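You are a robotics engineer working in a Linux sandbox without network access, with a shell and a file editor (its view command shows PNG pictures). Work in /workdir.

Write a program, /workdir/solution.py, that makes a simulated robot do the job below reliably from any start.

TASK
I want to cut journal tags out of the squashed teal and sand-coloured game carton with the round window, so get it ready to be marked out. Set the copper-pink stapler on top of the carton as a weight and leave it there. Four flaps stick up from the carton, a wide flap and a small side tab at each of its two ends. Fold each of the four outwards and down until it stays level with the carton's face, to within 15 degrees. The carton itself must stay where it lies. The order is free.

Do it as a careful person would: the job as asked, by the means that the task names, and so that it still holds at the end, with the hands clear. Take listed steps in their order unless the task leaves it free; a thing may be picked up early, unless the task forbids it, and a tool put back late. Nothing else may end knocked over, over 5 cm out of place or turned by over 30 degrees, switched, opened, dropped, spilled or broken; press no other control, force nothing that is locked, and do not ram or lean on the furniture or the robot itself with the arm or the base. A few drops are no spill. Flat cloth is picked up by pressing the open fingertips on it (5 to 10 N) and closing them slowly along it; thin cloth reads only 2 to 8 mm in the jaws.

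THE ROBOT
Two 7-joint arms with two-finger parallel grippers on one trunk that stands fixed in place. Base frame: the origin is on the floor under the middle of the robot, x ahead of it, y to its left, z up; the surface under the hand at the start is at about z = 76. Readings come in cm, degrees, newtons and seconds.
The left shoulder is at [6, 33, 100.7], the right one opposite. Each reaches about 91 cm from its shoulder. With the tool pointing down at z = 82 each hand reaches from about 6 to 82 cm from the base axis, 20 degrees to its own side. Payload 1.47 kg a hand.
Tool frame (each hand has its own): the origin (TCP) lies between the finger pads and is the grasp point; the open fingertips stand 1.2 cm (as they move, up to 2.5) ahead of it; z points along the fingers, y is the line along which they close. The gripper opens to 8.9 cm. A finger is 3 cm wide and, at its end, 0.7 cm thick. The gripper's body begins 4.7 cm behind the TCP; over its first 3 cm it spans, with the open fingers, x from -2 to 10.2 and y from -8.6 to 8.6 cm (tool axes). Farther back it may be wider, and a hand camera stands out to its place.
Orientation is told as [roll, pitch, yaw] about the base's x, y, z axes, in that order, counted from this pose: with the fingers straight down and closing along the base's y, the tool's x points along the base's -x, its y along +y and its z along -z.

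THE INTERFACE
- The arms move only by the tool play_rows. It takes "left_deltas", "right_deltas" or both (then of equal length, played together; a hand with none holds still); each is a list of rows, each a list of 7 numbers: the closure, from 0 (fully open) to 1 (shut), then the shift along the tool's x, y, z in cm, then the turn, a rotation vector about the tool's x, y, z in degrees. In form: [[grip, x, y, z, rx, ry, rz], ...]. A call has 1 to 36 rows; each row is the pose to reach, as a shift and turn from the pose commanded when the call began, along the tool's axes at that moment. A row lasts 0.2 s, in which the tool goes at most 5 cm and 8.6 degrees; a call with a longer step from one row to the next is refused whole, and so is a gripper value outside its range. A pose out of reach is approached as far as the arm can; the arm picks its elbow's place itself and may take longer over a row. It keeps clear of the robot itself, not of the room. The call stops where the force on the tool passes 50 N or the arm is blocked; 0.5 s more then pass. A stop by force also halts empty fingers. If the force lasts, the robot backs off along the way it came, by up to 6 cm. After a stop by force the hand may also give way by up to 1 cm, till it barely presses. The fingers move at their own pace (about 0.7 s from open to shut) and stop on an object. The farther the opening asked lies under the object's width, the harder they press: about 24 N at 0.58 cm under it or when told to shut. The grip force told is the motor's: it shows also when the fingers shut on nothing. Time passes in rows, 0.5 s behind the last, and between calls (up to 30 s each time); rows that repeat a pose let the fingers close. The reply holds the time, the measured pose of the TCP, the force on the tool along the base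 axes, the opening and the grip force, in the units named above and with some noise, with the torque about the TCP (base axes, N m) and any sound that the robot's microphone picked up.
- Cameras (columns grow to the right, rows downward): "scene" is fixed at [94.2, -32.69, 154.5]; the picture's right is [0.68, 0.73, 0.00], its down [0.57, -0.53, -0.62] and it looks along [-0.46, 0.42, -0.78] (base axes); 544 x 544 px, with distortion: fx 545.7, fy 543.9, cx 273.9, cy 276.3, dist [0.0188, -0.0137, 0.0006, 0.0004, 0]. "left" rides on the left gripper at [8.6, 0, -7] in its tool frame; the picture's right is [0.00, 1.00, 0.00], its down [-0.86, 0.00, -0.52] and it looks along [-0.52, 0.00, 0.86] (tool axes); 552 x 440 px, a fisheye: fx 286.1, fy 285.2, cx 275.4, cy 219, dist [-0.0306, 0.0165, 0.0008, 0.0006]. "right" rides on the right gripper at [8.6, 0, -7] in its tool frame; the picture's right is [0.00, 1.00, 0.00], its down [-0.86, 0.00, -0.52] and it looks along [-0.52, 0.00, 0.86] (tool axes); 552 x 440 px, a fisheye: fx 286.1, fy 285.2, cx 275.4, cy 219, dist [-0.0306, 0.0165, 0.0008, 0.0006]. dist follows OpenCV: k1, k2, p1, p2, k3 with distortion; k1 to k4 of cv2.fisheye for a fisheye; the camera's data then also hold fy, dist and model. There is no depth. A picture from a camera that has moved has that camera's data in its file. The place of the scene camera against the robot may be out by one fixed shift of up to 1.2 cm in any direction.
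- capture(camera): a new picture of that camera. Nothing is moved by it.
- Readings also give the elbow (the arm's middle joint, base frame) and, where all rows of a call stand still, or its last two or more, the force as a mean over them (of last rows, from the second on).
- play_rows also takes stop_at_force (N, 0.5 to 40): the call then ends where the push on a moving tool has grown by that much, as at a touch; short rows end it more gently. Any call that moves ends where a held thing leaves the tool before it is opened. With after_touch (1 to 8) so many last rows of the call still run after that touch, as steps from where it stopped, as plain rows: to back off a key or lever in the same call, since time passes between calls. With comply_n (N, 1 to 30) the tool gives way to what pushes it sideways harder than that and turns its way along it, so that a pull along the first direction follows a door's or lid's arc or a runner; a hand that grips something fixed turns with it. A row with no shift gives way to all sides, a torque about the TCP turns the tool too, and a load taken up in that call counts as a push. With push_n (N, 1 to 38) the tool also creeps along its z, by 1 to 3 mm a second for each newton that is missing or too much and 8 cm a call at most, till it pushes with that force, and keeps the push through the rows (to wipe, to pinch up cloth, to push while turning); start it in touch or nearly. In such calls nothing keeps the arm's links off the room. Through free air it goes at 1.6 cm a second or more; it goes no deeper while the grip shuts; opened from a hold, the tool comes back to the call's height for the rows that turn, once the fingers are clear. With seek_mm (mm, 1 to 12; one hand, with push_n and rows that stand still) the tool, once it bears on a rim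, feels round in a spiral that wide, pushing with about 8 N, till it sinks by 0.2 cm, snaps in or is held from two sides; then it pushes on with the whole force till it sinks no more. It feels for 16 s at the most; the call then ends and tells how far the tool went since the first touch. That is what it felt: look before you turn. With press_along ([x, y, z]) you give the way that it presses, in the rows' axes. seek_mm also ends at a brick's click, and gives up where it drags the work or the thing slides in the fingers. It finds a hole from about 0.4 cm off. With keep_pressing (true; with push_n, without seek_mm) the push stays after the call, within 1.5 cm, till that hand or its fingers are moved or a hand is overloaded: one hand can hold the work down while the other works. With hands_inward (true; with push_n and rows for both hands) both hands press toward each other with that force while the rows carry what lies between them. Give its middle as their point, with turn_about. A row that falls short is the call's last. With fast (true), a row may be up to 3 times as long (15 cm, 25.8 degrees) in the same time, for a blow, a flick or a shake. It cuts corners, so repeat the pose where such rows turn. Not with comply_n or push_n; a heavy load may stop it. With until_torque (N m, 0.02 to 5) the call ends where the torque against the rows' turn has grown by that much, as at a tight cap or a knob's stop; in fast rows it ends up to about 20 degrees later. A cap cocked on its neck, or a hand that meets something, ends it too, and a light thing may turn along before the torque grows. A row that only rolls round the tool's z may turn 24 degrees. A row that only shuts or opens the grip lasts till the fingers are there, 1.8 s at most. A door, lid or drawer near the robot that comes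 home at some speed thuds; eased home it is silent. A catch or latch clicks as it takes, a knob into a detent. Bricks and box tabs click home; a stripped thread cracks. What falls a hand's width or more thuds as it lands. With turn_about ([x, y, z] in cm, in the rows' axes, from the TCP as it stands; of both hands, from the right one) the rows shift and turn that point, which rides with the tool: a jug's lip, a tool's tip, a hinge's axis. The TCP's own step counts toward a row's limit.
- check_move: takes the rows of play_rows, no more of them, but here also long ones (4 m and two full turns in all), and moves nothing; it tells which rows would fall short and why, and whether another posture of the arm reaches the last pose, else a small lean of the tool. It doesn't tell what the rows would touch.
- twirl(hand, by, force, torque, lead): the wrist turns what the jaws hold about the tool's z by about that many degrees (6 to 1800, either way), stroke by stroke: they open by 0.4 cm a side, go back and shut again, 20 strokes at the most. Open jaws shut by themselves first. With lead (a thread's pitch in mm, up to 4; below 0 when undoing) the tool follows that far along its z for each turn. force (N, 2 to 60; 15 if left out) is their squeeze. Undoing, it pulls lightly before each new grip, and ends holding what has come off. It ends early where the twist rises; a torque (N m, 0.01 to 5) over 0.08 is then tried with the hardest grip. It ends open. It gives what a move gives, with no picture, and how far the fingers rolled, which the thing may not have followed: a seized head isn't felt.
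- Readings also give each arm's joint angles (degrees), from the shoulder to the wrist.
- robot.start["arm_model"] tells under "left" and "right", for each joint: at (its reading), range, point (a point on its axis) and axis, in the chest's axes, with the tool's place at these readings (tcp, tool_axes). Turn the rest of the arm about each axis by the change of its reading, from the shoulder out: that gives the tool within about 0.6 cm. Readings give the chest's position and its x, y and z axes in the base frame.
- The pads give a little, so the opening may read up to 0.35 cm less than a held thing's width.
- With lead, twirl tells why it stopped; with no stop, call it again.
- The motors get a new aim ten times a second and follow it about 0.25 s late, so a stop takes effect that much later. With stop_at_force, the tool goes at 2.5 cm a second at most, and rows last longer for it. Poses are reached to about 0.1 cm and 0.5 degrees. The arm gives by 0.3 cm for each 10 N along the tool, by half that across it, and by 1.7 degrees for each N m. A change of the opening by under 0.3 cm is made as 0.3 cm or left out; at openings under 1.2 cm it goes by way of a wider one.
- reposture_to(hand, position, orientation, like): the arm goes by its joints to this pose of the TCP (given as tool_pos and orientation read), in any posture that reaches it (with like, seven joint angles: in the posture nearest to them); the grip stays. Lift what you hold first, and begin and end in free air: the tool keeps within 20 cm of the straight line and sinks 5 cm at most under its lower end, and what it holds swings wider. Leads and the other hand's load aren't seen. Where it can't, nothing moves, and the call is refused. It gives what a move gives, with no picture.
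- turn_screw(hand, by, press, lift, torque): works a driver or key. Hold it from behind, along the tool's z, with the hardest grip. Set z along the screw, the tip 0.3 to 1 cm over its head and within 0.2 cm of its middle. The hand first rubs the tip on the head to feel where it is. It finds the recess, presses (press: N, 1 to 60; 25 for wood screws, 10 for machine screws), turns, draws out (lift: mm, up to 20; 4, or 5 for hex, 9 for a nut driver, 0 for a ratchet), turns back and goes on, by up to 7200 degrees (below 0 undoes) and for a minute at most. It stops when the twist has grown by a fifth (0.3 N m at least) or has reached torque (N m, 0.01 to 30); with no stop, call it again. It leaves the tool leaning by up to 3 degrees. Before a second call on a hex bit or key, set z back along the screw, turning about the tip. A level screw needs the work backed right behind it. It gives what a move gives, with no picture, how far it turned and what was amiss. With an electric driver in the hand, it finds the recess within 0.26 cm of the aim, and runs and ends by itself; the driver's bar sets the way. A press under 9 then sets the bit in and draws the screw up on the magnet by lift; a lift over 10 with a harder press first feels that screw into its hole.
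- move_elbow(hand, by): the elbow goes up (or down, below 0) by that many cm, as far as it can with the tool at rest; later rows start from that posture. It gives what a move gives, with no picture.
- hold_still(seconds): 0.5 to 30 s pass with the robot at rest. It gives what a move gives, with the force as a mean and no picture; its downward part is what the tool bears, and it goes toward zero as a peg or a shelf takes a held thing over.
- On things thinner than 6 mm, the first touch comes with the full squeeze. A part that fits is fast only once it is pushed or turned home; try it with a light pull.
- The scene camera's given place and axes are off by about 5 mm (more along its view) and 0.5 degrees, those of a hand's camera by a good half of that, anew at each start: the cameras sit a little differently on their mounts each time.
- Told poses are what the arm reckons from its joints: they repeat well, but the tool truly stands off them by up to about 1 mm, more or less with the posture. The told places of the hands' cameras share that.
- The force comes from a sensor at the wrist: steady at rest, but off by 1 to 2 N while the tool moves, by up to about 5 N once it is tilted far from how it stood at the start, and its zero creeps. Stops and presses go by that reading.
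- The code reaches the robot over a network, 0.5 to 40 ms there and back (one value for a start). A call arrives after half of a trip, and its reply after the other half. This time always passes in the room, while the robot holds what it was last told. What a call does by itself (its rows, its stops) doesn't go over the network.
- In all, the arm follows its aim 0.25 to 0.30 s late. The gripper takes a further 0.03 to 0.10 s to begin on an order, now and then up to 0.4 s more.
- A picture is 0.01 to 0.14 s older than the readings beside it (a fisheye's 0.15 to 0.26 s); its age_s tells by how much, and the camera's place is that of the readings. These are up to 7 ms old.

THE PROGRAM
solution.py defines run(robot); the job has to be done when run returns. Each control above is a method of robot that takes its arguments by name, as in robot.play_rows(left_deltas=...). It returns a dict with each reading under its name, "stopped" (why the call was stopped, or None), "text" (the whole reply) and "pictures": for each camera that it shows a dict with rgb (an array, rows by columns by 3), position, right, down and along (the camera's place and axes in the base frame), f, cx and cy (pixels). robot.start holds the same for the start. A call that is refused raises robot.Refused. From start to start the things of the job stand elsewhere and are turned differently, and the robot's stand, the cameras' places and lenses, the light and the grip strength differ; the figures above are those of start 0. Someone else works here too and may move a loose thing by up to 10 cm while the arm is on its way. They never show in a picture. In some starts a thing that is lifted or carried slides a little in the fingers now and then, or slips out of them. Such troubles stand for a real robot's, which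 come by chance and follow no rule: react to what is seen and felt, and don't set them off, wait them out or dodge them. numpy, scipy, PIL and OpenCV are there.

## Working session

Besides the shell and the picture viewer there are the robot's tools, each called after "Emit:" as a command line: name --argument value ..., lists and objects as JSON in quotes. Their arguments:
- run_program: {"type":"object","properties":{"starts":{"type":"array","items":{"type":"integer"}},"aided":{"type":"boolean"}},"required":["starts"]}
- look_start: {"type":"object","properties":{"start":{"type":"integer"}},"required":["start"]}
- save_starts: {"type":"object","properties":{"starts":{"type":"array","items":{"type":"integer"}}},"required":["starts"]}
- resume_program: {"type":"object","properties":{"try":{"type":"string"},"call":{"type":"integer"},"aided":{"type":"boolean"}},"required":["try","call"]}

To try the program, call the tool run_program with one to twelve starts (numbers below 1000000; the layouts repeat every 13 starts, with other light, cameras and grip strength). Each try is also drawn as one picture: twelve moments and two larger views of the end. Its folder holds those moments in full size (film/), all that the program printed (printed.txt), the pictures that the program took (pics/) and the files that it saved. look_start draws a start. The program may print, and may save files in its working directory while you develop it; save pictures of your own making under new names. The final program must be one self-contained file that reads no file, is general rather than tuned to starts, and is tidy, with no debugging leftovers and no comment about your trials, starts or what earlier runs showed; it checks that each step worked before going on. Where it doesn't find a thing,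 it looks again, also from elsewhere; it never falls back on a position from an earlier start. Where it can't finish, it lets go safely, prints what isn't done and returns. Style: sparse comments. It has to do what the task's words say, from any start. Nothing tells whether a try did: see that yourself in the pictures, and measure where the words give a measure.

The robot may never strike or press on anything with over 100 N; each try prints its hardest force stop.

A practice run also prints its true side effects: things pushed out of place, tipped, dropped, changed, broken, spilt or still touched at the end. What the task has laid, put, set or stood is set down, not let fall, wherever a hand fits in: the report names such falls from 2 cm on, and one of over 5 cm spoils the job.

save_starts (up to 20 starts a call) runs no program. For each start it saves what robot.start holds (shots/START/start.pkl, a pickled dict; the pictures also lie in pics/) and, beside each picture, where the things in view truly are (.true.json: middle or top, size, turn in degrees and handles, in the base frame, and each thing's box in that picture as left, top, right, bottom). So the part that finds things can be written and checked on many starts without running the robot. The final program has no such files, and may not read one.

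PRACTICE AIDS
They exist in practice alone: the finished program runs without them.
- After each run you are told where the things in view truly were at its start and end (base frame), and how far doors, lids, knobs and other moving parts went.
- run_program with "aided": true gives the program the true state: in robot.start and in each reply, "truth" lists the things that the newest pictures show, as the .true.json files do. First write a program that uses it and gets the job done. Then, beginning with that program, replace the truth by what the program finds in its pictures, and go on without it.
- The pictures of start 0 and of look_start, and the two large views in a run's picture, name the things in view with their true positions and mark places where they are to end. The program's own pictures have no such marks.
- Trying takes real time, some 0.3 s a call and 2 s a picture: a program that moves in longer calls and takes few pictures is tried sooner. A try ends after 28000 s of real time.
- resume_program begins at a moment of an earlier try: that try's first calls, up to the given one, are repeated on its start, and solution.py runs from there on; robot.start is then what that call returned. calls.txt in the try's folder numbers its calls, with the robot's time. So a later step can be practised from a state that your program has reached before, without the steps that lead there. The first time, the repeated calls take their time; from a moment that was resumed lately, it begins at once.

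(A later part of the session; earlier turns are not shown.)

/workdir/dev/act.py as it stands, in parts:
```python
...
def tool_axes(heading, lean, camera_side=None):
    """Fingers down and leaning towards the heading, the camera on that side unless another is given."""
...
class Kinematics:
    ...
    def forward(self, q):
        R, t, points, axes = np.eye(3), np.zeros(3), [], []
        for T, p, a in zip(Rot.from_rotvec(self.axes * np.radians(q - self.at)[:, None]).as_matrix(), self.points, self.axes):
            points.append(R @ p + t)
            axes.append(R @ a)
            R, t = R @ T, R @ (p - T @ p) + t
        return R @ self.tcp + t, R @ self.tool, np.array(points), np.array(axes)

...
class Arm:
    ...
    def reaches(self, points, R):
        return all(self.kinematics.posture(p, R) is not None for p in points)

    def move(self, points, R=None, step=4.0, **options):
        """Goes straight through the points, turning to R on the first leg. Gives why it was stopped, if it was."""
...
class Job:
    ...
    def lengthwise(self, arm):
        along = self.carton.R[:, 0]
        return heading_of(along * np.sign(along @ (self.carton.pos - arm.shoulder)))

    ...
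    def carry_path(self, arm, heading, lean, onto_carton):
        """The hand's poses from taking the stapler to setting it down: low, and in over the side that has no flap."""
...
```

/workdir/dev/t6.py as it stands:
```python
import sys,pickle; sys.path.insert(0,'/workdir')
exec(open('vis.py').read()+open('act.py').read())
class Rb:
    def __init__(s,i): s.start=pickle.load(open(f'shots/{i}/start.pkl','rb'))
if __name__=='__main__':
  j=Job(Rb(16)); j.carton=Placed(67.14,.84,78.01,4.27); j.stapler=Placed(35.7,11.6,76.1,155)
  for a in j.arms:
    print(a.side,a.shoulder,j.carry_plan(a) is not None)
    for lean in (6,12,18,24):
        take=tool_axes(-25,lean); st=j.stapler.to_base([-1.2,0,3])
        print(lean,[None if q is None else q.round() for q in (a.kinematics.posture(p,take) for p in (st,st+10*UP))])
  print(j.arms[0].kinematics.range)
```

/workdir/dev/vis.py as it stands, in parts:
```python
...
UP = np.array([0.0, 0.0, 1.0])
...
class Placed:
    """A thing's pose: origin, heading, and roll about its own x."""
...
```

```bash
cd /workdir; for s in 33 38 39; do echo "== $s"; cut -c1-260 runs/012_start$s/log.txt; done
```

```text
== 33
  13.4 inspect[] C[67.28, 1.03, 78.42, 4.29, 0.0] A[58, 75, 72, 69] S[39.25, 12.99, 76.0, 132.46, 0.0] | T[58, 76, 70, 70] c[67.2, 1.2] s[39.5, 13.0, 77.4] 133.0 0
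  22.0 feel_face[] z=77.97643696758256 | T[58, 76, 70, 70] c[67.3, 1.2] s[39.5, 13.0, 77.4] 133.0 0
  31.5 fold['teal flap', -4.5]
  36.5 inspect[] C[67.3, 1.01, 77.98, 4.27, 0.0] A[-5, 75, 72, 69] S[39.25, 12.99, 76.0, 132.46, 0.0] | T[-5, 76, 70, 70] c[67.3, 1.2] s[39.5, 13.0, 77.4] 133.0 0
  48.0 fold['sand flap', 6.5]
  53.4 inspect[] C[67.34, 1.01, 77.98, 4.09, 0.0] A[-5, 10, 72, 69] S[39.25, 12.99, 76.0, 132.46, 0.0] | T[-5, 8, 70, 70] c[67.3, 1.2] s[39.5, 13.0, 77.4] 133.0 0
  61.9 fold['teal tab', 4.0]
  67.3 inspect[] C[67.3, 1.01, 77.98, 3.63, 0.0] A[-4, 10, 7, 69] S[39.25, 12.99, 76.0, 132.46, 0.0] | T[-5, 8, 9, 70] c[67.2, 1.2] s[39.5, 13.0, 77.4] 133.0 0
  86.9 fold['sand tab', 4.0]
  96.5 inspect[] C[67.28, 1.03, 77.98, 4.12, 0.0] A[-4, 10, 7, 13] S[39.25, 12.99, 76.0, 132.46, 0.0] | T[-5, 8, 9, 9] c[67.2, 1.2] s[39.5, 13.0, 77.4] 133.0 0
 110.3 fold['sand tab', np.float64(-2.3)]
 120.0 inspect[] C[67.27, 1.02, 77.98, 4.05, 0.0] A[-4, 10, 7, 8] S[39.25, 12.99, 76.0, 132.46, 0.0] | T[-5, 8, 8, 4] c[67.2, 1.2] s[39.5, 13.0, 77.4] 133.0 0
 120.0 locate_stapler[] S[38.84, 11.73, 76.08, 135.09, 0.0] | T[-5, 8, 8, 4] c[67.2, 1.2] s[39.5, 13.0, 77.4] 133.0 0
 127.6 line_up['left'] S[39.56, 13.17, 76.08, 133.46, 0.0] | T[-5, 8, 8, 4] c[67.2, 1.2] s[39.5, 13.0, 77.4] 133.0 0
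       129.0 pick_up play tcp[40.36, 12.23, 86.15] gap6.65 F[-0.2, 0.2, 0.4] M[-0.03, -0.03, 0.0] inhand[-3.0, 0.1, 8.3] z77.4 tilt0 arm-0.0
       132.8 pick_up play tcp[40.41, 12.28, 79.06] gap6.65 F[-0.2, 0.0, -0.1] M[-0.01, -0.03, 0.01] inhand[-1.5, 0.2, 1.4] z77.4 tilt0 arm-0.0
       132.8 pick_up capt tcp[40.41, 12.28, 79.06] gap6.65 F[-0.2, 0.0, -0.1] M[-0.01, -0.03, 0.01] inhand[-1.5, 0.2, 1.4] z77.4 tilt0 arm-0.0
       134.8 pick_up play tcp[40.39, 12.26, 79.07] gap2.81 F[-0.8, -0.9, 0.3] M[0.0, -0.03, 0.0] inhand[-1.5, -0.0, 1.4] z77.4 tilt0 arm-0.0
 134.8 pick_up['left'] S[39.56, 13.17, 76.08, 133.46, 0.0] | T[-5, 8, 8, 4] c[67.2, 1.2] s[39.6, 13.1, 77.4] 133.0 0
       136.0 carry play tcp[40.42, 12.37, 81.17] gap2.81 F[-0.2, 0.2, -2.1] M[-0.05, -0.05, -0.01] inhand[-1.4, -0.0, 1.4] z79.5 tilt0 arm-0.0
       137.2 carry play tcp[40.23, 15.1, 81.08] gap2.71 F[-0.5, -0.2, -2.2] M[0.0, -0.09, 0.01] inhand[-1.6, 0.1, 1.8] z79.0 tilt1 arm-0.0
       139.5 carry play tcp[40.07, 15.17, 81.17] gap2.76 F[-0.5, 0.3, 0.4] M[-0.05, -0.04, 0.02] inhand[-2.2, -0.0, 3.4] z77.4 tilt0 arm-0.0
   EXC carry Trouble('the stapler slid down in the fingers')
 139.5 carry['left', np.float64(-0.1)] SNone | T[-5, 8, 8, 4] c[67.2, 1.2] s[38.6, 15.1, 77.4] -176.0 0
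   EXC move_stapler Trouble('the stapler slid down in the fingers')
 139.5 move_stapler[] SNone | T[-5, 8, 8, 4] c[67.2, 1.2] s[38.6, 15.1, 77.4] -176.0 0
       140.5 let_go play tcp[40.04, 15.19, 81.17] gap2.76 F[-0.2, 0.3, -2.4] M[-0.03, -0.07, -0.02] inhand[-2.2, -0.0, 3.4] z77.4 tilt0 arm-0.0
       141.5 let_go play tcp[40.08, 15.15, 81.19] gap2.76 F[0.0, 0.2, -2.4] M[-0.04, -0.04, -0.02] inhand[-2.2, -0.1, 3.3] z77.5 tilt0 arm-0.0
       142.6 let_go play tcp[40.1, 15.16, 81.19] gap2.76 F[-0.2, 0.4, -2.2] M[-0.05, -0.06, -0.02] inhand[-2.1, -0.0, 3.3] z77.5 tilt0 arm-0.0
       144.3 let_go play tcp[40.09, 15.16, 81.19] gap6.67 F[-0.4, 0.1, -0.1] M[-0.01, -0.06, -0.01] inhand[-2.2, -0.0, 3.4] z77.4 tilt0 arm-0.0
 146.1 let_go['left'] SNone | T[-5, 8, 8, 4] c[67.2, 1.2] s[38.7, 15.1, 77.4] -176.0 0
 146.1 let_go['right'] SNone | T[-5, 8, 8, 4] c[67.2, 1.2] s[38.7, 15.1, 77.4] -176.0 0
 151.9 inspect[] C[67.27, 1.03, 77.98, 4.08, 0.0] A[-5, 10, 7, 7] SNone | T[-5, 8, 8, 4] c[67.2, 1.2] s[38.7, 15.1, 77.4] -176.0 0
 151.9 locate_stapler[] S[37.69, 13.77, 76.08, 6.56, 0.0] | T[-5, 8, 8, 4] c[67.2, 1.2] s[38.7, 15.1, 77.4] -176.0 0
 151.9 locate_stapler[] S[37.72, 13.76, 76.08, 6.45, 0.0] | T[-5, 8, 8, 4] c[67.2, 1.2] s[38.7, 15.1, 77.4] -176.0 0
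 159.7 line_up['left'] S[38.76, 15.13, 76.08, -176.16, 0.0] | T[-5, 8, 8, 4] c[67.2, 1.2] s[38.7, 15.1, 77.4] -176.0 0
       161.3 pick_up play tcp[40.01, 15.12, 86.14] gap6.72 F[0.2, 0.1, 0.0] M[-0.02, 0.03, 0.0] inhand[-3.1, -0.1, 8.3] z77.4 tilt0 arm-0.0
       165.1 pick_up play tcp[40.0, 15.26, 79.12] gap6.72 F[-0.1, 0.2, 0.2] M[-0.04, 0.0, -0.01] inhand[-1.6, 0.1, 1.4] z77.4 tilt0 arm-0.0
       165.1 pick_up capt tcp[40.0, 15.26, 79.12] gap6.72 F[-0.1, 0.2, 0.2] M[-0.04, 0.0, -0.01] inhand[-1.6, 0.1, 1.4] z77.4 tilt0 arm-0.0
       167.1 pick_up play tcp[39.98, 15.26, 79.14] gap2.81 F[0.1, 0.3, 0.5] M[-0.08, 0.02, 0.01] inhand[-1.6, -0.0, 1.4] z77.4 tilt0 arm-0.0
 167.1 pick_up['left'] S[38.76, 15.13, 76.08, -176.16, 0.0] | T[-5, 8, 8, 4] c[67.2, 1.2] s[38.7, 15.2, 77.4] -176.0 0
       168.3 carry play tcp[39.94, 15.28, 81.13] gap2.81 F[0.0, 0.1, -2.6] M[-0.02, -0.04, -0.02] inhand[-1.7, -0.0, 1.4] z79.4 tilt0 arm-0.0
       169.7 carry play tcp[43.55, 14.86, 81.09] gap2.81 F[-0.2, 0.4, -2.3] M[-0.06, -0.05, -0.02] inhand[-1.7, -0.0, 1.4] z79.4 tilt0 arm-0.0
       171.0 carry play tcp[46.98, 14.48, 81.1] gap2.81 F[0.0, 0.1, -2.3] M[-0.02, -0.03, -0.01] inhand[-1.6, -0.0, 1.4] z79.4 tilt0 arm-0.0
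       172.4 carry play tcp[50.54, 14.08, 81.08] gap2.81 F[-0.1, 0.0, -2.2] M[-0.01, -0.03, -0.01] inhand[-1.7, -0.0, 1.4] z79.4 tilt0 arm-0.0
       173.8 carry play tcp[54.11, 13.67, 81.13] gap2.81 F[-0.4, 0.4, -2.4] M[-0.06, -0.07, -0.02] inhand[-1.6, -0.0, 1.4] z79.4 tilt0 arm-0.0
       175.1 carry play tcp[57.61, 13.39, 81.14] gap2.81 F[-0.3, 0.3, -2.1] M[-0.05, -0.06, -0.02] inhand[-1.7, -0.0, 1.4] z79.4 tilt0 arm-0.0
       176.5 carry play tcp[61.25, 12.9, 81.11] gap2.81 F[-0.1, 0.4, -2.2] M[-0.08, -0.05, -0.02] inhand[-1.7, 0.0, 1.4] z79.4 tilt0 arm-0.0
       177.9 carry play tcp[64.73, 12.52, 81.12] gap2.81 F[0.0, -0.1, -2.2] M[0.01, -0.03, -0.01] inhand[-1.7, 0.0, 1.4] z79.4 tilt0 arm-0.0
       179.2 carry play tcp[68.25, 12.18, 81.05] gap2.81 F[0.0, 0.2, -2.2] M[-0.04, -0.03, -0.01] inhand[-1.6, -0.0, 1.5] z79.3 tilt0 arm-0.0
       180.4 carry play tcp[68.34, 12.04, 83.39] gap2.81 F[0.4, 0.4, -2.3] M[-0.07, 0.03, -0.02] inhand[-1.6, -0.1, 1.4] z81.7 tilt0 arm-0.0
       181.8 carry play tcp[68.56, 8.85, 83.29] gap2.81 F[-0.1, 0.6, -2.2] M[-0.09, -0.04, -0.03] inhand[-1.6, -0.0, 1.4] z81.6 tilt1 arm-0.0
       183.1 carry play tcp[68.74, 5.58, 83.34] gap2.81 F[-0.4, 0.2, -2.4] M[-0.03, -0.08, -0.02] inhand[-1.7, -0.0, 1.4] z81.6 tilt0 arm-0.0
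       184.5 carry play tcp[69.01, 2.37, 83.36] gap2.81 F[0.3, 0.1, -2.6] M[-0.04, 0.01, -0.01] inhand[-1.6, -0.0, 1.3] z81.7 tilt0 arm-0.0
       185.9 carry play tcp[69.22, -0.82, 83.26] gap2.81 F[0.1, 0.5, -2.1] M[-0.08, 0.0, -0.02] inhand[-1.6, -0.0, 1.3] z81.6 tilt0 arm-0.0
 185.9 carry['left', np.float64(0.2)] SNone | T[-5, 8, 8, 4] c[67.2, 1.2] s[67.9, -0.9, 81.6] -175.0 0
       190.2 let_go play tcp[69.26, -0.84, 81.08] gap2.81 F[0.2, 0.4, -1.7] M[-0.05, -0.05, -0.01] inhand[-1.6, -0.0, 1.4] z79.4 tilt0 arm-0.0
       192.2 let_go play tcp[69.26, -0.84, 81.08] gap6.65 F[0.1, 0.0, -0.1] M[-0.01, 0.02, -0.01] inhand[-1.6, -0.0, 1.5] z79.3 tilt1 arm-0.0
 194.1 let_go['left', np.float64(81.005421697585)] SNone | T[-5, 8, 8, 4] c[67.2, 1.2] s[68.0, -0.9, 79.3] -175.0 1
 194.1 move_stapler[] SNone | T[-5, 8, 8, 4] c[67.2, 1.2] s[68.0, -0.9, 79.3] -175.0 1
 199.7 inspect[] C[67.27, 1.02, 77.98, 4.09, 0.0] A[-4, 10, 8, 8] S[67.95, -1.29, 77.98, -174.47, 0.0] | T[-5, 8, 8, 4] c[67.2, 1.2] s[68.0, -0.9, 79.3] -175.0 1
== 38
  13.4 inspect[] C[67.4, 1.31, 78.04, 4.25, 0.0] A[58, 75, 72, 69] S[23.37, -6.33, 76.0, 242.45, 0.0] | T[58, 76, 70, 70] c[67.2, 1.2] s[24.9, -6.7, 77.4] -114.0 0
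  21.7 feel_face[] z=77.9254371946301 | T[58, 76, 70, 70] c[67.3, 1.2] s[24.9, -6.7, 77.4] -114.0 0
  31.3 fold['teal flap', -4.5]
  36.3 inspect[] C[67.38, 1.31, 77.93, 4.33, 0.0] A[-4, 75, 72, 69] S[23.37, -6.33, 76.0, 242.45, 0.0] | T[-6, 76, 70, 70] c[67.3, 1.2] s[24.9, -6.7, 77.4] -114.0 0
  48.0 fold['sand flap', 6.5]
  53.4 inspect[] C[67.4, 1.32, 77.93, 4.27, 0.0] A[-4, 9, 72, 68] S[23.37, -6.33, 76.0, 242.45, 0.0] | T[-6, 7, 70, 70] c[67.3, 1.2] s[24.9, -6.7, 77.4] -114.0 0
  62.0 fold['teal tab', 4.0]
  67.4 inspect[] C[67.36, 1.3, 77.93, 3.98, 0.0] A[-4, 9, 6, 69] S[23.37, -6.33, 76.0, 242.45, 0.0] | T[-6, 7, 6, 70] c[67.2, 1.2] s[24.9, -6.7, 77.4] -114.0 0
  87.0 fold['sand tab', 4.0]
  96.8 inspect[] C[67.42, 1.33, 77.93, 3.98, 0.0] A[-4, 9, 6, 8] S[23.37, -6.33, 76.0, 242.45, 0.0] | T[-6, 7, 6, 3] c[67.2, 1.2] s[24.9, -6.7, 77.4] -114.0 0
  96.8 locate_stapler[] S[24.73, -6.82, 76.03, 245.79, 0.0] | T[-6, 7, 6, 3] c[67.2, 1.2] s[24.9, -6.7, 77.4] -114.0 0
 104.8 line_up['left'] S[24.71, -6.57, 76.03, 245.19, 0.0] | T[-6, 7, 6, 3] c[67.2, 1.2] s[24.9, -6.7, 77.4] -114.0 0
       106.2 pick_up play tcp[25.24, -5.57, 86.03] gap6.72 F[0.0, 0.8, 0.0] M[-0.11, 0.01, -0.01] inhand[-2.9, 0.2, 8.2] z77.4 tilt0 arm-0.0
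       109.8 pick_up play tcp[25.25, -5.42, 79.08] gap6.72 F[0.3, 0.6, 0.5] M[-0.09, 0.05, 0.0] inhand[-1.6, 0.2, 1.4] z77.4 tilt0 arm-0.0
       109.8 pick_up capt tcp[25.25, -5.42, 79.08] gap6.72 F[0.3, 0.6, 0.5] M[-0.09, 0.05, 0.0] inhand[-1.6, 0.2, 1.4] z77.4 tilt0 arm-0.0
       111.9 pick_up play tcp[25.25, -5.42, 79.12] gap2.8 F[0.9, 0.5, 1.8] M[0.01, -0.01, 0.14] inhand[-1.6, -0.0, 1.4] z77.4 tilt0 arm-0.0
 111.9 pick_up['left'] S[24.71, -6.57, 76.03, 245.19, 0.0] | T[-6, 7, 6, 3] c[67.2, 1.2] s[24.7, -6.6, 77.4] -114.0 0
       113.1 carry play tcp[25.14, -5.48, 80.98] gap2.8 F[0.2, 0.3, -2.1] M[-0.02, 0.01, -0.01] inhand[-1.6, -0.0, 1.4] z79.3 tilt0 arm-0.0
       114.5 carry play tcp[27.14, -2.47, 80.98] gap2.8 F[-0.3, 0.2, -2.0] M[0.0, -0.06, -0.02] inhand[-1.6, -0.0, 1.4] z79.3 tilt0 arm-0.0
       115.8 carry play tcp[29.23, 0.5, 81.04] gap2.8 F[0.2, 0.3, -1.7] M[-0.02, 0.02, -0.01] inhand[-1.7, 0.0, 1.4] z79.3 tilt0 arm-0.0
       117.2 carry play tcp[31.27, 3.41, 81.03] gap2.8 F[0.0, 0.5, -2.1] M[-0.05, 0.0, -0.01] inhand[-1.6, -0.1, 1.3] z79.4 tilt0 arm-0.0
       118.6 carry play tcp[33.32, 6.44, 80.99] gap2.8 F[0.0, 0.7, -2.1] M[-0.08, -0.01, -0.02] inhand[-1.6, 0.0, 1.4] z79.3 tilt0 arm-0.0
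       120.0 carry play tcp[35.28, 9.48, 81.04] gap2.8 F[-0.1, 0.4, -2.2] M[-0.03, -0.02, -0.01] inhand[-1.6, 0.1, 1.3] z79.4 tilt0 arm-0.0
       121.4 carry play tcp[37.31, 12.49, 81.06] gap2.8 F[0.1, 0.6, -1.9] M[-0.07, 0.0, -0.02] inhand[-1.6, 0.0, 1.4] z79.4 tilt0 arm-0.0
       122.8 carry play tcp[39.41, 15.39, 81.05] gap2.8 F[0.1, 0.3, -2.0] M[-0.01, 0.01, 0.0] inhand[-1.6, 0.0, 1.4] z79.4 tilt0 arm-0.0
       125.4 carry play tcp[39.33, 15.36, 81.11] gap2.76 F[0.6, 0.4, 0.0] M[-0.13, 0.04, -0.02] inhand[-2.2, -0.0, 3.3] z77.4 tilt0 arm-0.0
   EXC carry Trouble('the stapler slid down in the fingers')
 125.4 carry['left', np.float64(0.5)] SNone | T[-6, 7, 6, 3] c[67.2, 1.2] s[37.9, 15.3, 77.4] -176.0 0
   EXC move_stapler Trouble('the stapler slid down in the fingers')
 125.4 move_stapler[] SNone | T[-6, 7, 6, 3] c[67.2, 1.2] s[37.9, 15.3, 77.4] -176.0 0
       126.3 let_go play tcp[39.3, 15.38, 81.11] gap2.76 F[0.0, 0.5, -1.5] M[-0.03, 0.04, -0.02] inhand[-2.3, -0.0, 3.3] z77.4 tilt0 arm-0.0
       127.2 let_go play tcp[39.33, 15.38, 81.13] gap2.76 F[-0.3, 0.0, -1.8] M[0.01, -0.06, 0.0] inhand[-2.2, -0.0, 3.2] z77.5 tilt0 arm-0.0
       128.3 let_go play tcp[39.35, 15.38, 81.14] gap2.76 F[0.1, 0.2, -2.2] M[-0.02, -0.02, -0.02] inhand[-2.2, -0.0, 3.2] z77.5 tilt0 arm-0.0
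       130.3 let_go play tcp[39.35, 15.37, 81.13] gap6.68 F[0.1, 0.3, 0.2] M[-0.04, 0.02, -0.02] inhand[-2.2, -0.0, 3.3] z77.4 tilt0 arm-0.0
 132.0 let_go['left'] SNone | T[-6, 7, 6, 3] c[67.2, 1.2] s[37.9, 15.3, 77.4] -176.0 0
 132.0 let_go['right'] SNone | T[-6, 7, 6, 3] c[67.2, 1.2] s[37.9, 15.3, 77.4] -176.0 0
 137.7 inspect[] C[67.39, 1.32, 77.93, 4.0, 0.0] A[-4, 9, 6, 7] SNone | T[-6, 7, 6, 3] c[67.2, 1.2] s[37.9, 15.3, 77.4] -176.0 0
 137.7 locate_stapler[] S[37.91, 15.36, 76.03, 355.39, 0.0] | T[-6, 7, 6, 3] c[67.2, 1.2] s[37.9, 15.3, 77.4] -176.0 0
 137.7 locate_stapler[] S[38.0, 15.35, 76.03, 355.33, 0.0] | T[-6, 7, 6, 3] c[67.2, 1.2] s[37.9, 15.3, 77.4] -176.0 0
 145.5 line_up['left'] S[37.99, 15.52, 76.03, -176.3, 0.0] | T[-6, 7, 6, 3] c[67.2, 1.2] s[37.9, 15.3, 77.4] -176.0 0
       147.1 pick_up play tcp[39.2, 15.55, 86.06] gap6.59 F[-0.4, 0.4, 0.0] M[-0.04, -0.06, -0.01] inhand[-3.1, 0.2, 8.2] z77.4 tilt0 arm-0.0
       150.8 pick_up play tcp[39.11, 15.61, 79.06] gap6.59 F[0.1, 0.1, 0.2] M[0.0, 0.01, -0.01] inhand[-1.5, 0.2, 1.4] z77.4 tilt0 arm-0.0
       150.8 pick_up capt tcp[39.11, 15.61, 79.06] gap6.59 F[0.1, 0.1, 0.2] M[0.0, 0.01, -0.01] inhand[-1.5, 0.2, 1.4] z77.4 tilt0 arm-0.0
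       153.0 pick_up play tcp[39.18, 15.54, 79.1] gap2.8 F[-0.7, -1.0, 0.8] M[-0.05, 0.03, -0.02] inhand[-1.6, -0.1, 1.4] z77.4 tilt0 arm-0.0
 153.0 pick_up['left'] S[37.99, 15.52, 76.03, -176.3, 0.0] | T[-6, 7, 6, 3] c[67.2, 1.2] s[37.9, 15.5, 77.4] -176.0 0
       154.2 carry play tcp[39.11, 15.61, 81.01] gap2.8 F[0.0, 0.2, -1.8] M[-0.02, -0.02, -0.02] inhand[-1.5, 0.0, 1.4] z79.3 tilt1 arm-0.0
       155.5 carry play tcp[42.84, 15.32, 81.03] gap2.8 F[0.1, 0.4, -2.4] M[-0.05, -0.02, -0.01] inhand[-1.6, 0.0, 1.3] z79.4 tilt0 arm-0.0
       156.9 carry play tcp[46.49, 14.75, 81.04] gap2.8 F[-0.3, 0.3, -2.1] M[-0.03, -0.07, -0.02] inhand[-1.6, -0.0, 1.3] z79.4 tilt1 arm-0.0
       158.3 carry play tcp[50.0, 14.44, 81.01] gap2.8 F[-0.2, 0.6, -2.4] M[-0.07, -0.07, -0.03] inhand[-1.6, 0.0, 1.3] z79.4 tilt0 arm-0.0
       159.7 carry play tcp[53.79, 13.96, 81.03] gap2.8 F[0.0, 0.0, -2.3] M[0.01, -0.03, -0.01] inhand[-1.6, -0.0, 1.3] z79.4 tilt0 arm-0.0
       161.1 carry play tcp[57.38, 13.65, 80.98] gap2.8 F[0.2, 0.4, -2.1] M[-0.05, 0.0, -0.02] inhand[-1.6, -0.0, 1.4] z79.3 tilt1 arm-0.0
       162.5 carry play tcp[61.17, 13.2, 81.07] gap2.8 F[-0.1, 0.2, -2.3] M[-0.01, -0.07, -0.01] inhand[-1.6, 0.0, 1.4] z79.4 tilt0 arm-0.0
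       163.8 carry play tcp[64.72, 12.85, 81.04] gap2.8 F[-0.2, 0.7, -2.3] M[-0.08, -0.05, -0.03] inhand[-1.5, -0.0, 1.4] z79.4 tilt0 arm-0.0
       165.2 carry play tcp[68.44, 12.39, 81.07] gap2.8 F[-0.1, 0.1, -2.2] M[-0.01, -0.04, -0.01] inhand[-1.6, 0.0, 1.4] z79.4 tilt0 arm-0.0
       166.4 carry play tcp[68.4, 12.44, 83.24] gap2.8 F[-0.3, 0.2, -2.1] M[-0.02, -0.06, -0.01] inhand[-1.6, 0.0, 1.3] z81.6 tilt0 arm-0.0
       167.8 carry play tcp[68.64, 9.14, 83.25] gap2.8 F[-0.1, 0.4, -2.5] M[-0.06, -0.04, -0.02] inhand[-1.6, 0.1, 1.4] z81.6 tilt0 arm-0.0
       169.2 carry play tcp[68.91, 5.99, 83.24] gap2.8 F[0.0, 0.4, -2.3] M[-0.04, -0.03, -0.02] inhand[-1.5, -0.0, 1.4] z81.6 tilt0 arm-0.0
       170.6 carry play tcp[69.06, 2.72, 83.24] gap2.8 F[0.0, 0.5, -1.9] M[-0.06, -0.02, -0.03] inhand[-1.6, 0.0, 1.3] z81.6 tilt0 arm-0.0
       172.0 carry play tcp[69.36, -0.54, 83.28] gap2.8 F[-0.2, 0.5, -2.3] M[-0.06, -0.06, -0.02] inhand[-1.6, -0.0, 1.4] z81.6 tilt0 arm-0.0
 172.0 carry['left', np.float64(0.2)] SNone | T[-6, 7, 6, 3] c[67.2, 1.2] s[68.1, -0.6, 81.6] -176.0 0
       176.1 let_go play tcp[69.38, -0.56, 81.02] gap2.8 F[0.0, -0.2, -1.6] M[0.03, -0.01, 0.0] inhand[-1.6, -0.1, 1.3] z79.4 tilt0 arm-0.0
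       178.1 let_go play tcp[69.38, -0.56, 81.02] gap6.64 F[0.0, -0.1, -0.4] M[0.01, -0.01, -0.01] inhand[-1.6, -0.1, 1.4] z79.3 tilt1 arm-0.0
 179.9 let_go['left', np.float64(80.95442192463256)] SNone | T[-6, 7, 6, 3] c[67.3, 1.2] s[68.1, -0.6, 79.3] -176.0 1
 179.9 move_stapler[] SNone | T[-6, 7, 6, 3] c[67.3, 1.2] s[68.1, -0.6, 79.3] -176.0 1
 185.8 inspect[] C[67.38, 1.28, 77.93, 4.01, 0.0] A[-3, 9, 6, 8] S[68.23, -0.81, 77.93, -176.7, 0.0] | T[-6, 7, 6, 3] c[67.3, 1.2] s[68.1, -0.6, 79.3] -176.0 1
== 39
  14.4 inspect[] C[72.52, 1.51, 77.36, 4.62, 0.0] A[58, 75, 72, 69] S[47.09, 18.75, 76.0, -179.84, 0.0] | T[58, 76, 70, 70] c[72.2, 1.2] s[47.4, 19.2, 77.4] 179.0 0
  21.3 feel_face[] z=77.91393340731521 | T[58, 76, 70, 70] c[72.2, 1.2] s[47.4, 19.2, 77.4] 179.0 0
  30.7 fold['teal flap', -4.5]
  35.7 inspect[] C[72.54, 1.46, 77.91, 4.59, 0.0] A[-5, 75, 72, 69] S[47.09, 18.75, 76.0, -179.84, 0.0] | T[-5, 76, 70, 70] c[72.2, 1.2] s[47.4, 19.2, 77.4] 179.0 0
  47.4 fold['sand flap', 6.5]
  52.8 inspect[] C[72.55, 1.49, 77.91, 4.59, 0.0] A[-5, 9, 72, 69] S[47.09, 18.75, 76.0, -179.84, 0.0] | T[-5, 6, 70, 70] c[72.2, 1.2] s[47.4, 19.2, 77.4] 179.0 0
  61.3 fold['teal tab', 4.0]
  66.6 inspect[] C[72.48, 1.47, 77.91, 4.44, 0.0] A[-5, 9, 1, 69] S[47.09, 18.75, 76.0, -179.84, 0.0] | T[-5, 6, 3, 70] c[72.2, 1.2] s[47.4, 19.2, 77.4] 179.0 0
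  86.2 fold['sand tab', 4.0]
  96.2 inspect[] C[72.54, 1.55, 77.91, 4.63, 0.0] A[-5, 9, 2, 8] S[47.09, 18.75, 76.0, -179.84, 0.0] | T[-5, 6, 3, 3] c[72.3, 1.2] s[47.4, 19.2, 77.4] 179.0 0
  96.2 locate_stapler[] S[47.0, 19.55, 76.01, 174.89, 0.0] | T[-5, 6, 3, 3] c[72.3, 1.2] s[47.4, 19.2, 77.4] 179.0 0
 103.3 line_up['left'] S[47.62, 19.51, 76.01, 179.46, 0.0] | T[-5, 6, 3, 3] c[72.3, 1.2] s[47.4, 19.2, 77.4] 179.0 0
       104.6 pick_up play tcp[48.8, 19.45, 86.17] gap6.72 F[-0.2, -0.1, 0.2] M[0.03, -0.01, 0.0] inhand[-4.9, 0.3, 7.4] z77.4 tilt0 arm-0.0
       108.2 pick_up play tcp[48.83, 19.52, 79.18] gap6.72 F[0.1, 0.0, 0.3] M[0.01, 0.02, 0.0] inhand[-7.3, -0.2, -1.3] z77.4 tilt0 arm-0.0
       108.2 pick_up capt tcp[48.83, 19.52, 79.18] gap6.72 F[0.1, 0.0, 0.3] M[0.01, 0.02, 0.0] inhand[-7.3, -0.2, -1.3] z77.4 tilt0 arm-0.0
   EXC pick_up Trouble("the stapler isn't between the fingers")
 108.2 pick_up['left'] S[47.62, 19.51, 76.01, 179.46, 0.0] | T[-5, 6, 3, 3] c[72.3, 1.2] s[41.6, 19.8, 77.4] 179.0 0
   EXC move_stapler Trouble("the stapler isn't between the fingers")
 108.2 move_stapler[] S[47.62, 19.51, 76.01, 179.46, 0.0] | T[-5, 6, 3, 3] c[72.3, 1.2] s[41.6, 19.8, 77.4] 179.0 0
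 110.1 let_go['left'] S[47.62, 19.51, 76.01, 179.46, 0.0] | T[-5, 6, 3, 3] c[72.3, 1.2] s[41.6, 19.8, 77.4] 179.0 0
 110.1 let_go['right'] S[47.62, 19.51, 76.01, 179.46, 0.0] | T[-5, 6, 3, 3] c[72.3, 1.2] s[41.6, 19.8, 77.4] 179.0 0
 115.5 inspect[] C[72.57, 1.53, 77.91, 4.58, 0.0] A[-5, 9, 1, 8] S[47.62, 19.51, 76.01, 179.46, 0.0] | T[-5, 6, 3, 3] c[72.3, 1.2] s[41.6, 19.8, 77.4] 179.0 0
 115.5 locate_stapler[] S[41.16, 20.26, 76.01, 174.37, 0.0] | T[-5, 6, 3, 3] c[72.3, 1.2] s[41.6, 19.8, 77.4] 179.0 0
 123.1 line_up['left'] S[41.46, 20.15, 76.01, 179.47, 0.0] | T[-5, 6, 3, 3] c[72.3, 1.2] s[41.6, 19.8, 77.4] 179.0 0
       124.5 pick_up play tcp[42.65, 20.19, 85.87] gap6.59 F[0.0, 0.0, 0.4] M[0.0, -0.01, 0.0] inhand[-1.5, 0.4, 8.4] z77.4 tilt0 arm-0.0
       128.2 pick_up play tcp[42.71, 20.09, 78.87] gap6.59 F[-0.1, -0.2, 0.3] M[0.04, -0.02, 0.0] inhand[-1.2, 0.3, 1.4] z77.4 tilt0 arm-0.0
       128.2 pick_up capt tcp[42.71, 20.09, 78.87] gap6.59 F[-0.1, -0.2, 0.3] M[0.04, -0.02, 0.0] inhand[-1.2, 0.3, 1.4] z77.4 tilt0 arm-0.0
       130.3 pick_up play tcp[42.69, 20.09, 78.9] gap2.79 F[0.7, -0.4, 0.3] M[0.01, 0.11, 0.02] inhand[-1.3, 0.0, 1.4] z77.4 tilt0 arm-0.0
 130.3 pick_up['left'] S[41.46, 20.15, 76.01, 179.47, 0.0] | T[-5, 6, 3, 3] c[72.3, 1.2] s[41.5, 20.1, 77.4] 180.0 0
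       131.4 carry play tcp[42.63, 20.13, 80.88] gap2.79 F[0.0, -0.3, -2.1] M[0.06, -0.04, 0.0] inhand[-1.2, 0.0, 1.4] z79.4 tilt0 arm-0.0
       132.6 carry play tcp[43.56, 17.69, 80.87] gap2.79 F[-0.3, 0.3, -2.2] M[-0.04, -0.08, -0.01] inhand[-1.2, 0.0, 1.4] z79.4 tilt0 arm-0.0
       133.8 carry play tcp[44.34, 15.34, 80.85] gap2.79 F[0.1, 0.0, -2.2] M[0.02, -0.03, 0.0] inhand[-1.2, 0.0, 1.4] z79.4 tilt0 arm-0.0
 133.8 carry['left', np.float64(0.3)] SNone | T[-5, 6, 3, 3] c[72.3, 1.2] s[43.2, 15.3, 79.4] 180.0 0
       137.4 let_go play tcp[44.35, 15.4, 78.9] gap2.79 F[0.1, -0.2, -2.3] M[0.04, -0.03, 0.0] inhand[-1.2, 0.0, 1.3] z77.5 tilt0 arm-0.0
       139.3 let_go play tcp[44.35, 15.4, 78.9] gap6.64 F[0.0, 0.0, 0.2] M[0.01, 0.0, 0.0] inhand[-1.2, 0.0, 1.4] z77.4 tilt0 arm-0.0
 141.1 let_go['left', np.float64(78.8591208157857)] SNone | T[-5, 6, 3, 3] c[72.3, 1.2] s[43.2, 15.4, 77.4] 180.0 0
 141.1 move_stapler[] SNone | T[-5, 6, 3, 3] c[72.3, 1.2] s[43.2, 15.4, 77.4] 180.0 0
 146.6 inspect[] C[72.54, 1.47, 77.91, 4.57, 0.0] A[-5, 9, 2, 8] SNone | T[-5, 6, 3, 3] c[72.3, 1.2] s[43.2, 15.4, 77.4] 180.0 0
 146.6 locate_stapler[] S[42.64, 15.77, 76.01, 175.62, 0.0] | T[-5, 6, 3, 3] c[72.3, 1.2] s[43.2, 15.4, 77.4] 180.0 0
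 146.6 locate_stapler[] S[42.68, 15.8, 76.01, 175.38, 0.0] | T[-5, 6, 3, 3] c[72.3, 1.2] s[43.2, 15.4, 77.4] 180.0 0
 154.2 line_up['left'] S[43.29, 15.68, 76.01, 180.05, 0.0] | T[-5, 6, 3, 3] c[72.3, 1.2] s[43.2, 15.4, 77.4] 180.0 0
       155.6 pick_up play tcp[44.49, 15.67, 86.22] gap6.72 F[-0.2, -0.2, 0.4] M[0.05, 0.0, 0.01] inhand[-4.8, 0.3, 7.5] z77.4 tilt0 arm-0.0
       159.3 pick_up play tcp[44.56, 15.68, 79.18] gap6.72 F[-0.1, 0.0, 0.3] M[0.03, 0.01, 0.0] inhand[-2.0, 0.3, 1.1] z77.4 tilt0 arm-0.0
       159.3 pick_up capt tcp[44.56, 15.68, 79.18] gap6.72 F[-0.1, 0.0, 0.3] M[0.03, 0.01, 0.0] inhand[-2.0, 0.3, 1.1] z77.4 tilt0 arm-0.0
       161.4 pick_up play tcp[44.53, 15.63, 79.22] gap2.79 F[0.5, -1.4, 0.7] M[-0.02, 0.03, 0.08] inhand[-2.0, 0.0, 1.1] z77.4 tilt0 arm-0.0
 161.4 pick_up['left'] S[43.29, 15.68, 76.01, 180.05, 0.0] | T[-5, 6, 3, 3] c[72.3, 1.2] s[43.2, 15.6, 77.4] -180.0 0
       162.5 carry play tcp[44.46, 15.75, 81.15] gap2.79 F[-0.5, -0.2, -2.3] M[0.05, -0.1, 0.01] inhand[-1.9, 0.0, 1.1] z79.4 tilt0 arm-0.0
       163.5 carry play tcp[44.56, 15.65, 81.21] gap2.79 F[-0.1, -0.1, -2.3] M[0.03, -0.06, 0.0] inhand[-1.9, 0.1, 1.1] z79.4 tilt0 arm-0.0
       164.9 carry play tcp[48.17, 15.28, 81.16] gap2.79 F[0.1, -0.3, -1.9] M[0.05, -0.03, 0.01] inhand[-1.9, -0.0, 1.1] z79.4 tilt0 arm-0.0
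       166.3 carry play tcp[51.77, 14.89, 81.18] gap2.79 F[0.0, 0.3, -2.3] M[-0.02, -0.02, -0.02] inhand[-1.9, 0.1, 1.1] z79.4 tilt0 arm-0.0
       167.6 carry play tcp[55.38, 14.54, 81.26] gap2.79 F[0.0, 0.0, -2.3] M[0.02, -0.04, 0.0] inhand[-1.9, 0.0, 1.1] z79.5 tilt0 arm-0.0
       169.0 carry play tcp[59.02, 14.12, 81.16] gap2.79 F[0.1, 0.2, -2.4] M[0.0, -0.03, -0.02] inhand[-1.9, 0.0, 1.1] z79.4 tilt0 arm-0.0
       170.3 carry play tcp[62.64, 13.73, 81.16] gap2.79 F[0.1, -0.3, -2.3] M[0.07, -0.03, 0.01] inhand[-1.9, 0.0, 1.1] z79.4 tilt0 arm-0.0
       171.8 carry play tcp[66.18, 13.33, 81.3] gap2.79 F[-0.2, -0.2, -1.8] M[0.05, -0.05, 0.01] inhand[-1.9, 0.0, 1.1] z79.5 tilt0 arm-0.0
       173.2 carry play tcp[69.88, 12.93, 81.11] gap2.79 F[0.1, 0.1, -2.3] M[0.01, -0.01, 0.0] inhand[-1.9, 0.0, 1.1] z79.3 tilt0 arm-0.0
       174.5 carry play tcp[73.4, 12.58, 81.18] gap2.79 F[0.2, -0.1, -2.4] M[0.03, -0.02, 0.0] inhand[-1.9, 0.1, 1.1] z79.4 tilt0 arm-0.0
       175.7 carry play tcp[73.52, 12.54, 83.44] gap2.79 F[0.0, 0.0, -2.3] M[0.02, -0.04, -0.01] inhand[-1.9, 0.1, 1.1] z81.7 tilt1 arm-0.0
       177.0 carry play tcp[73.75, 9.35, 83.37] gap2.79 F[-0.4, -0.3, -2.4] M[0.05, -0.09, 0.01] inhand[-2.0, 0.0, 1.1] z81.6 tilt0 arm-0.0
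       178.4 carry play tcp[74.01, 6.09, 83.39] gap2.79 F[0.1, -0.1, -2.3] M[0.02, -0.02, 0.0] inhand[-1.9, -0.0, 1.1] z81.6 tilt0 arm-0.0
       179.7 carry play tcp[74.28, 2.82, 83.4] gap2.79 F[-0.1, -0.2, -2.3] M[0.04, -0.05, 0.01] inhand[-1.9, 0.0, 1.1] z81.6 tilt0 arm-0.0
       181.1 carry play tcp[74.42, -0.34, 83.35] gap2.79 F[-0.1, -0.2, -2.1] M[0.04, -0.04, 0.01] inhand[-1.9, 0.0, 1.1] z81.6 tilt0 arm-0.0
 181.1 carry['left', np.float64(0.3)] SNone | T[-5, 6, 3, 3] c[72.3, 1.2] s[73.1, -0.5, 81.6] -175.0 0
       185.4 let_go play tcp[74.5, -0.38, 81.13] gap2.79 F[0.0, 0.0, -1.4] M[0.01, 0.01, 0.0] inhand[-1.9, 0.0, 1.1] z79.4 tilt0 arm-0.0
       187.3 let_go play tcp[74.5, -0.37, 81.12] gap6.64 F[0.0, -0.2, 0.2] M[0.05, 0.01, 0.01] inhand[-1.9, 0.0, 1.1] z79.3 tilt1 arm-0.0
 189.2 let_go['left', np.float64(81.08481837942401)] SNone | T[-5, 6, 3, 3] c[72.3, 1.2] s[73.2, -0.5, 79.3] -175.0 1
 189.2 move_stapler[] SNone | T[-5, 6, 3, 3] c[72.3, 1.2] s[73.2, -0.5, 79.3] -175.0 1
 195.0 inspect[] C[72.51, 1.48, 77.91, 4.6, 0.0] A[-3, 10, 2, 8] S[73.28, -0.0, 77.91, -172.21, 0.0] | T[-5, 6, 3, 3] c[72.3, 1.2] s[73.2, -0.5, 79.3] -175.0 1
```

```bash
cd /workdir/dev; cat > t12.py <<'E'
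from t6 import *
j=Job(Rb(30)); j.carton=Placed(66.85,5.76,77.93,4.8); j.face_z=77.93; j.stapler=Placed(36.9,29.15,76.03,294)
print(j.arms[0].kinematics.range, j.arms[0].shoulder)
def post(k,pos,R):
    q = np.array([20.0, 20, 0, 80, 0, 60, 20])
    for _ in range(60):
        p, Q, points, axes = k.forward(q)
        error = np.r_[pos - p, 20 * Rot.from_matrix(R @ Q.T).as_rotvec()]
        if np.linalg.norm(error) < 0.05: return q.round()
        J = np.r_[np.cross(axes, p - points).T, 20 * axes.T]
        dq = np.degrees(J.T @ np.linalg.solve(J @ J.T + np.eye(6), error))
        q = np.clip(q + dq / max(1, np.abs(dq).max() / 15), k.range[:, 0] + 5, k.range[:, 1] - 5)
    return ('fail',q.round(),np.linalg.norm(error).round(2))
for arm in j.arms[:1]:
    heading = j.stapler.yaw + 180 * (np.cos(np.radians(j.stapler.yaw - j.lengthwise(arm))) < 0)
    for onto,flip,lean in [(1,0,6),(1,0,12),(0,0,3),(0,180,3),(0,0,15),(0,180,15)]:
        path=j.carry_path(arm,heading+flip,lean,onto)
        print(onto,flip,lean)
        for pos,R in path+[(pos + 10 * UP, R) for pos, R in (path[0], path[-1])]:
            if not arm.reaches([pos],R): print('   ',pos.round(1),post(arm.kinematics,pos,R))
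E
python3 t12.py
```

```text
[[-175.  175.]
 [-116.  118.]
 [-175.  175.]
 [  -3.  181.]
 [-175.  175.]
 [ -95.  178.]
 [-175.  175.]] [  5.9966  32.9888 100.72  ]
1 0 6
    [36.4 30.2 78.9] [ 12. -11.  -9. 164.   9.  24. -71.]
    [36.4 30.2 80.9] [ 11. -16.  -9. 164.   6.  29. -69.]
1 0 12
    [36.4 30.2 79.1] [ 15. -12. -14. 166.  21.  22. -84.]
    [36.4 30.2 81.1] [ 13. -17. -13. 166.  16.  27. -80.]
    [38.6 19.4 81.1] [ 19.  -9.   4. 161. -16.  18.  43.]
    [36.4 30.2 89.1] [ 11. -32. -12. 161.   6.  46. -70.]
0 0 3
    [36.4 30.2 78.9] [ 11. -10.  -7. 163.   3.  25. -65.]
    [36.4 30.2 80.9] [ 10. -15.  -7. 163.   2.  30. -64.]
0 180 3
    [36.4 30.2 78.9] [ 15.  -9. -10. 161.  -8.  29. 127.]
    [36.4 30.2 80.9] [ 15. -13.  -9. 160.  -8.  34. 127.]
0 0 15
    [36.4 30.2 79.1] [ 17. -12. -17. 166.  28.  22. -91.]
    [36.4 30.2 81.1] [ 15. -18. -16. 166.  21.  26. -85.]
    [36.4 30.2 89.1] [ 11. -33. -14. 161.   9.  45. -74.]
0 180 15
    [38.6 19.4 81.1] [ 33.   2.  -5. 142. -12.  48. 150.]
    [38.6 19.4 81.1] [ 33.   2.  -5. 142. -12.  48. 150.]
    [38.6 19.4 81.1] [ 33.   2.  -5. 142. -12.  48. 150.]
    [38.6 19.4 79.1] [ 33.   5.  -6. 142. -13.  45. 151.]
```

```bash
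cd /workdir/dev; timeout 550 python3 t8.py 'runs/012*' 2>&1 | tail -40
```

```text
012_start27 [0.94 0.93] [(0.7, [0.1, -0.7], 0), (0.83, [-0.2, -0.4], 2)]
012_start28 [0.94 0.93] [(0.79, [-0.0, 0.2], -1), (0.84, [0.1, 0.0], 1)]
012_start29 [0.95 0.93] [(0.69, [0.3, -0.6], 1), (0.86, [0.1, -0.4], 1)]
012_start31 [0.95 0.94] [(0.84, [-0.0, -0.6], -2), (0.85, [-0.1, -0.6], 0)]
012_start32 [0.95 0.93] [(0.81, [0.2, -0.1], -1), (0.84, [0.2, 0.0], 0)]
012_start33 [0.94 0.93] [(0.7, [0.2, -0.7], 0), (0.86, [-0.0, -0.4], 1)]
012_start34 [0.95 0.93] [(0.85, [0.2, 0.0], 0), (0.86, [0.1, 0.0], 0)]
012_start35 [0.95 0.93] [(0.82, [0.3, 0.1], -1), (0.83, [0.1, 0.1], -1)]
012_start37 [0.93 0.93 0.94] [(0.53, [-0.2, -0.0], -1), (0.77, [-0.4, 0.1], 2), (0.84, [-0.1, 0.1], 0)]
012_start38 [0.94 0.93] [(0.7, [0.3, -0.3], 0), (0.84, [0.1, -0.2], -1)]
012_start39 [0.94 0.93] [(0.67, [0.0, 0.5], -1), (0.78, [0.1, 0.5], 3)]
teal flap standing 12 err mean 0.2 sd 0.4 min 0.0 max 1.0 score min 0.41 mean 0.50
teal flap folded 65 err mean 1.2 sd 0.8 min -0.3 max 2.5 score min 0.39 mean 0.42
teal flap stapler on 11 err mean 1.9 sd 0.8 min 0.8 max 3.6 score min 0.40 mean 0.42
sand flap standing 24 err mean -1.0 sd 0.2 min -1.0 max 0.0 score min 0.45 mean 0.65
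sand flap folded 53 err mean 1.4 sd 1.2 min -0.8 max 3.1 score min 0.50 mean 0.68
sand flap stapler on 11 err mean 2.1 sd 1.2 min -0.7 max 3.5 score min 0.39 mean 0.62
teal tab standing 36 err mean 2.0 sd 0.2 min 1.0 max 2.0 score min 0.61 mean 0.67
teal tab folded 41 err mean -0.5 sd 0.9 min -2.4 max 0.9 score min 0.56 mean 0.64
teal tab stapler on 11 err mean -0.5 sd 0.7 min -1.4 max 0.6 score min 0.60 mean 0.65
sand tab standing 50 err mean -1.1 sd 0.4 min -2.0 max 0.0 score min 0.30 mean 0.47
sand tab folded 27 err mean 3.0 sd 1.7 min -0.1 max 6.1 score min 0.31 mean 0.41
sand tab stapler on 11 err mean 3.0 sd 1.7 min -0.1 max 4.9 score min 0.30 mean 0.40
```

```bash
cd /workdir/dev; cp act.py act_v2.py; cat > e5.py <<'E'


def run(robot):
    j = Job(robot); arm = j.arms[0]
    for heading, lean in ((-65, 3), (0, 6), (60, 6), (0, 15)):
        R = tool_axes(heading, lean)
        arm.move([np.array([42, 30, 92.0])], R)
        for x in (36, 32, 28, 24, 20):
            p = np.array([x, 30, 83.0])
            s = arm.move([p], R)
            print(heading, lean, x, s, (arm.pos - p).round(1), round(float(np.degrees(np.linalg.norm(Rot.from_matrix(R.T @ arm.R).as_rotvec()))), 1), arm.joints, arm.force)
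        arm.move([arm.pos + [6, 0, 9]], R)
E
cat vis.py act.py e5.py > ../solution.py
```

```text
(no output)
```

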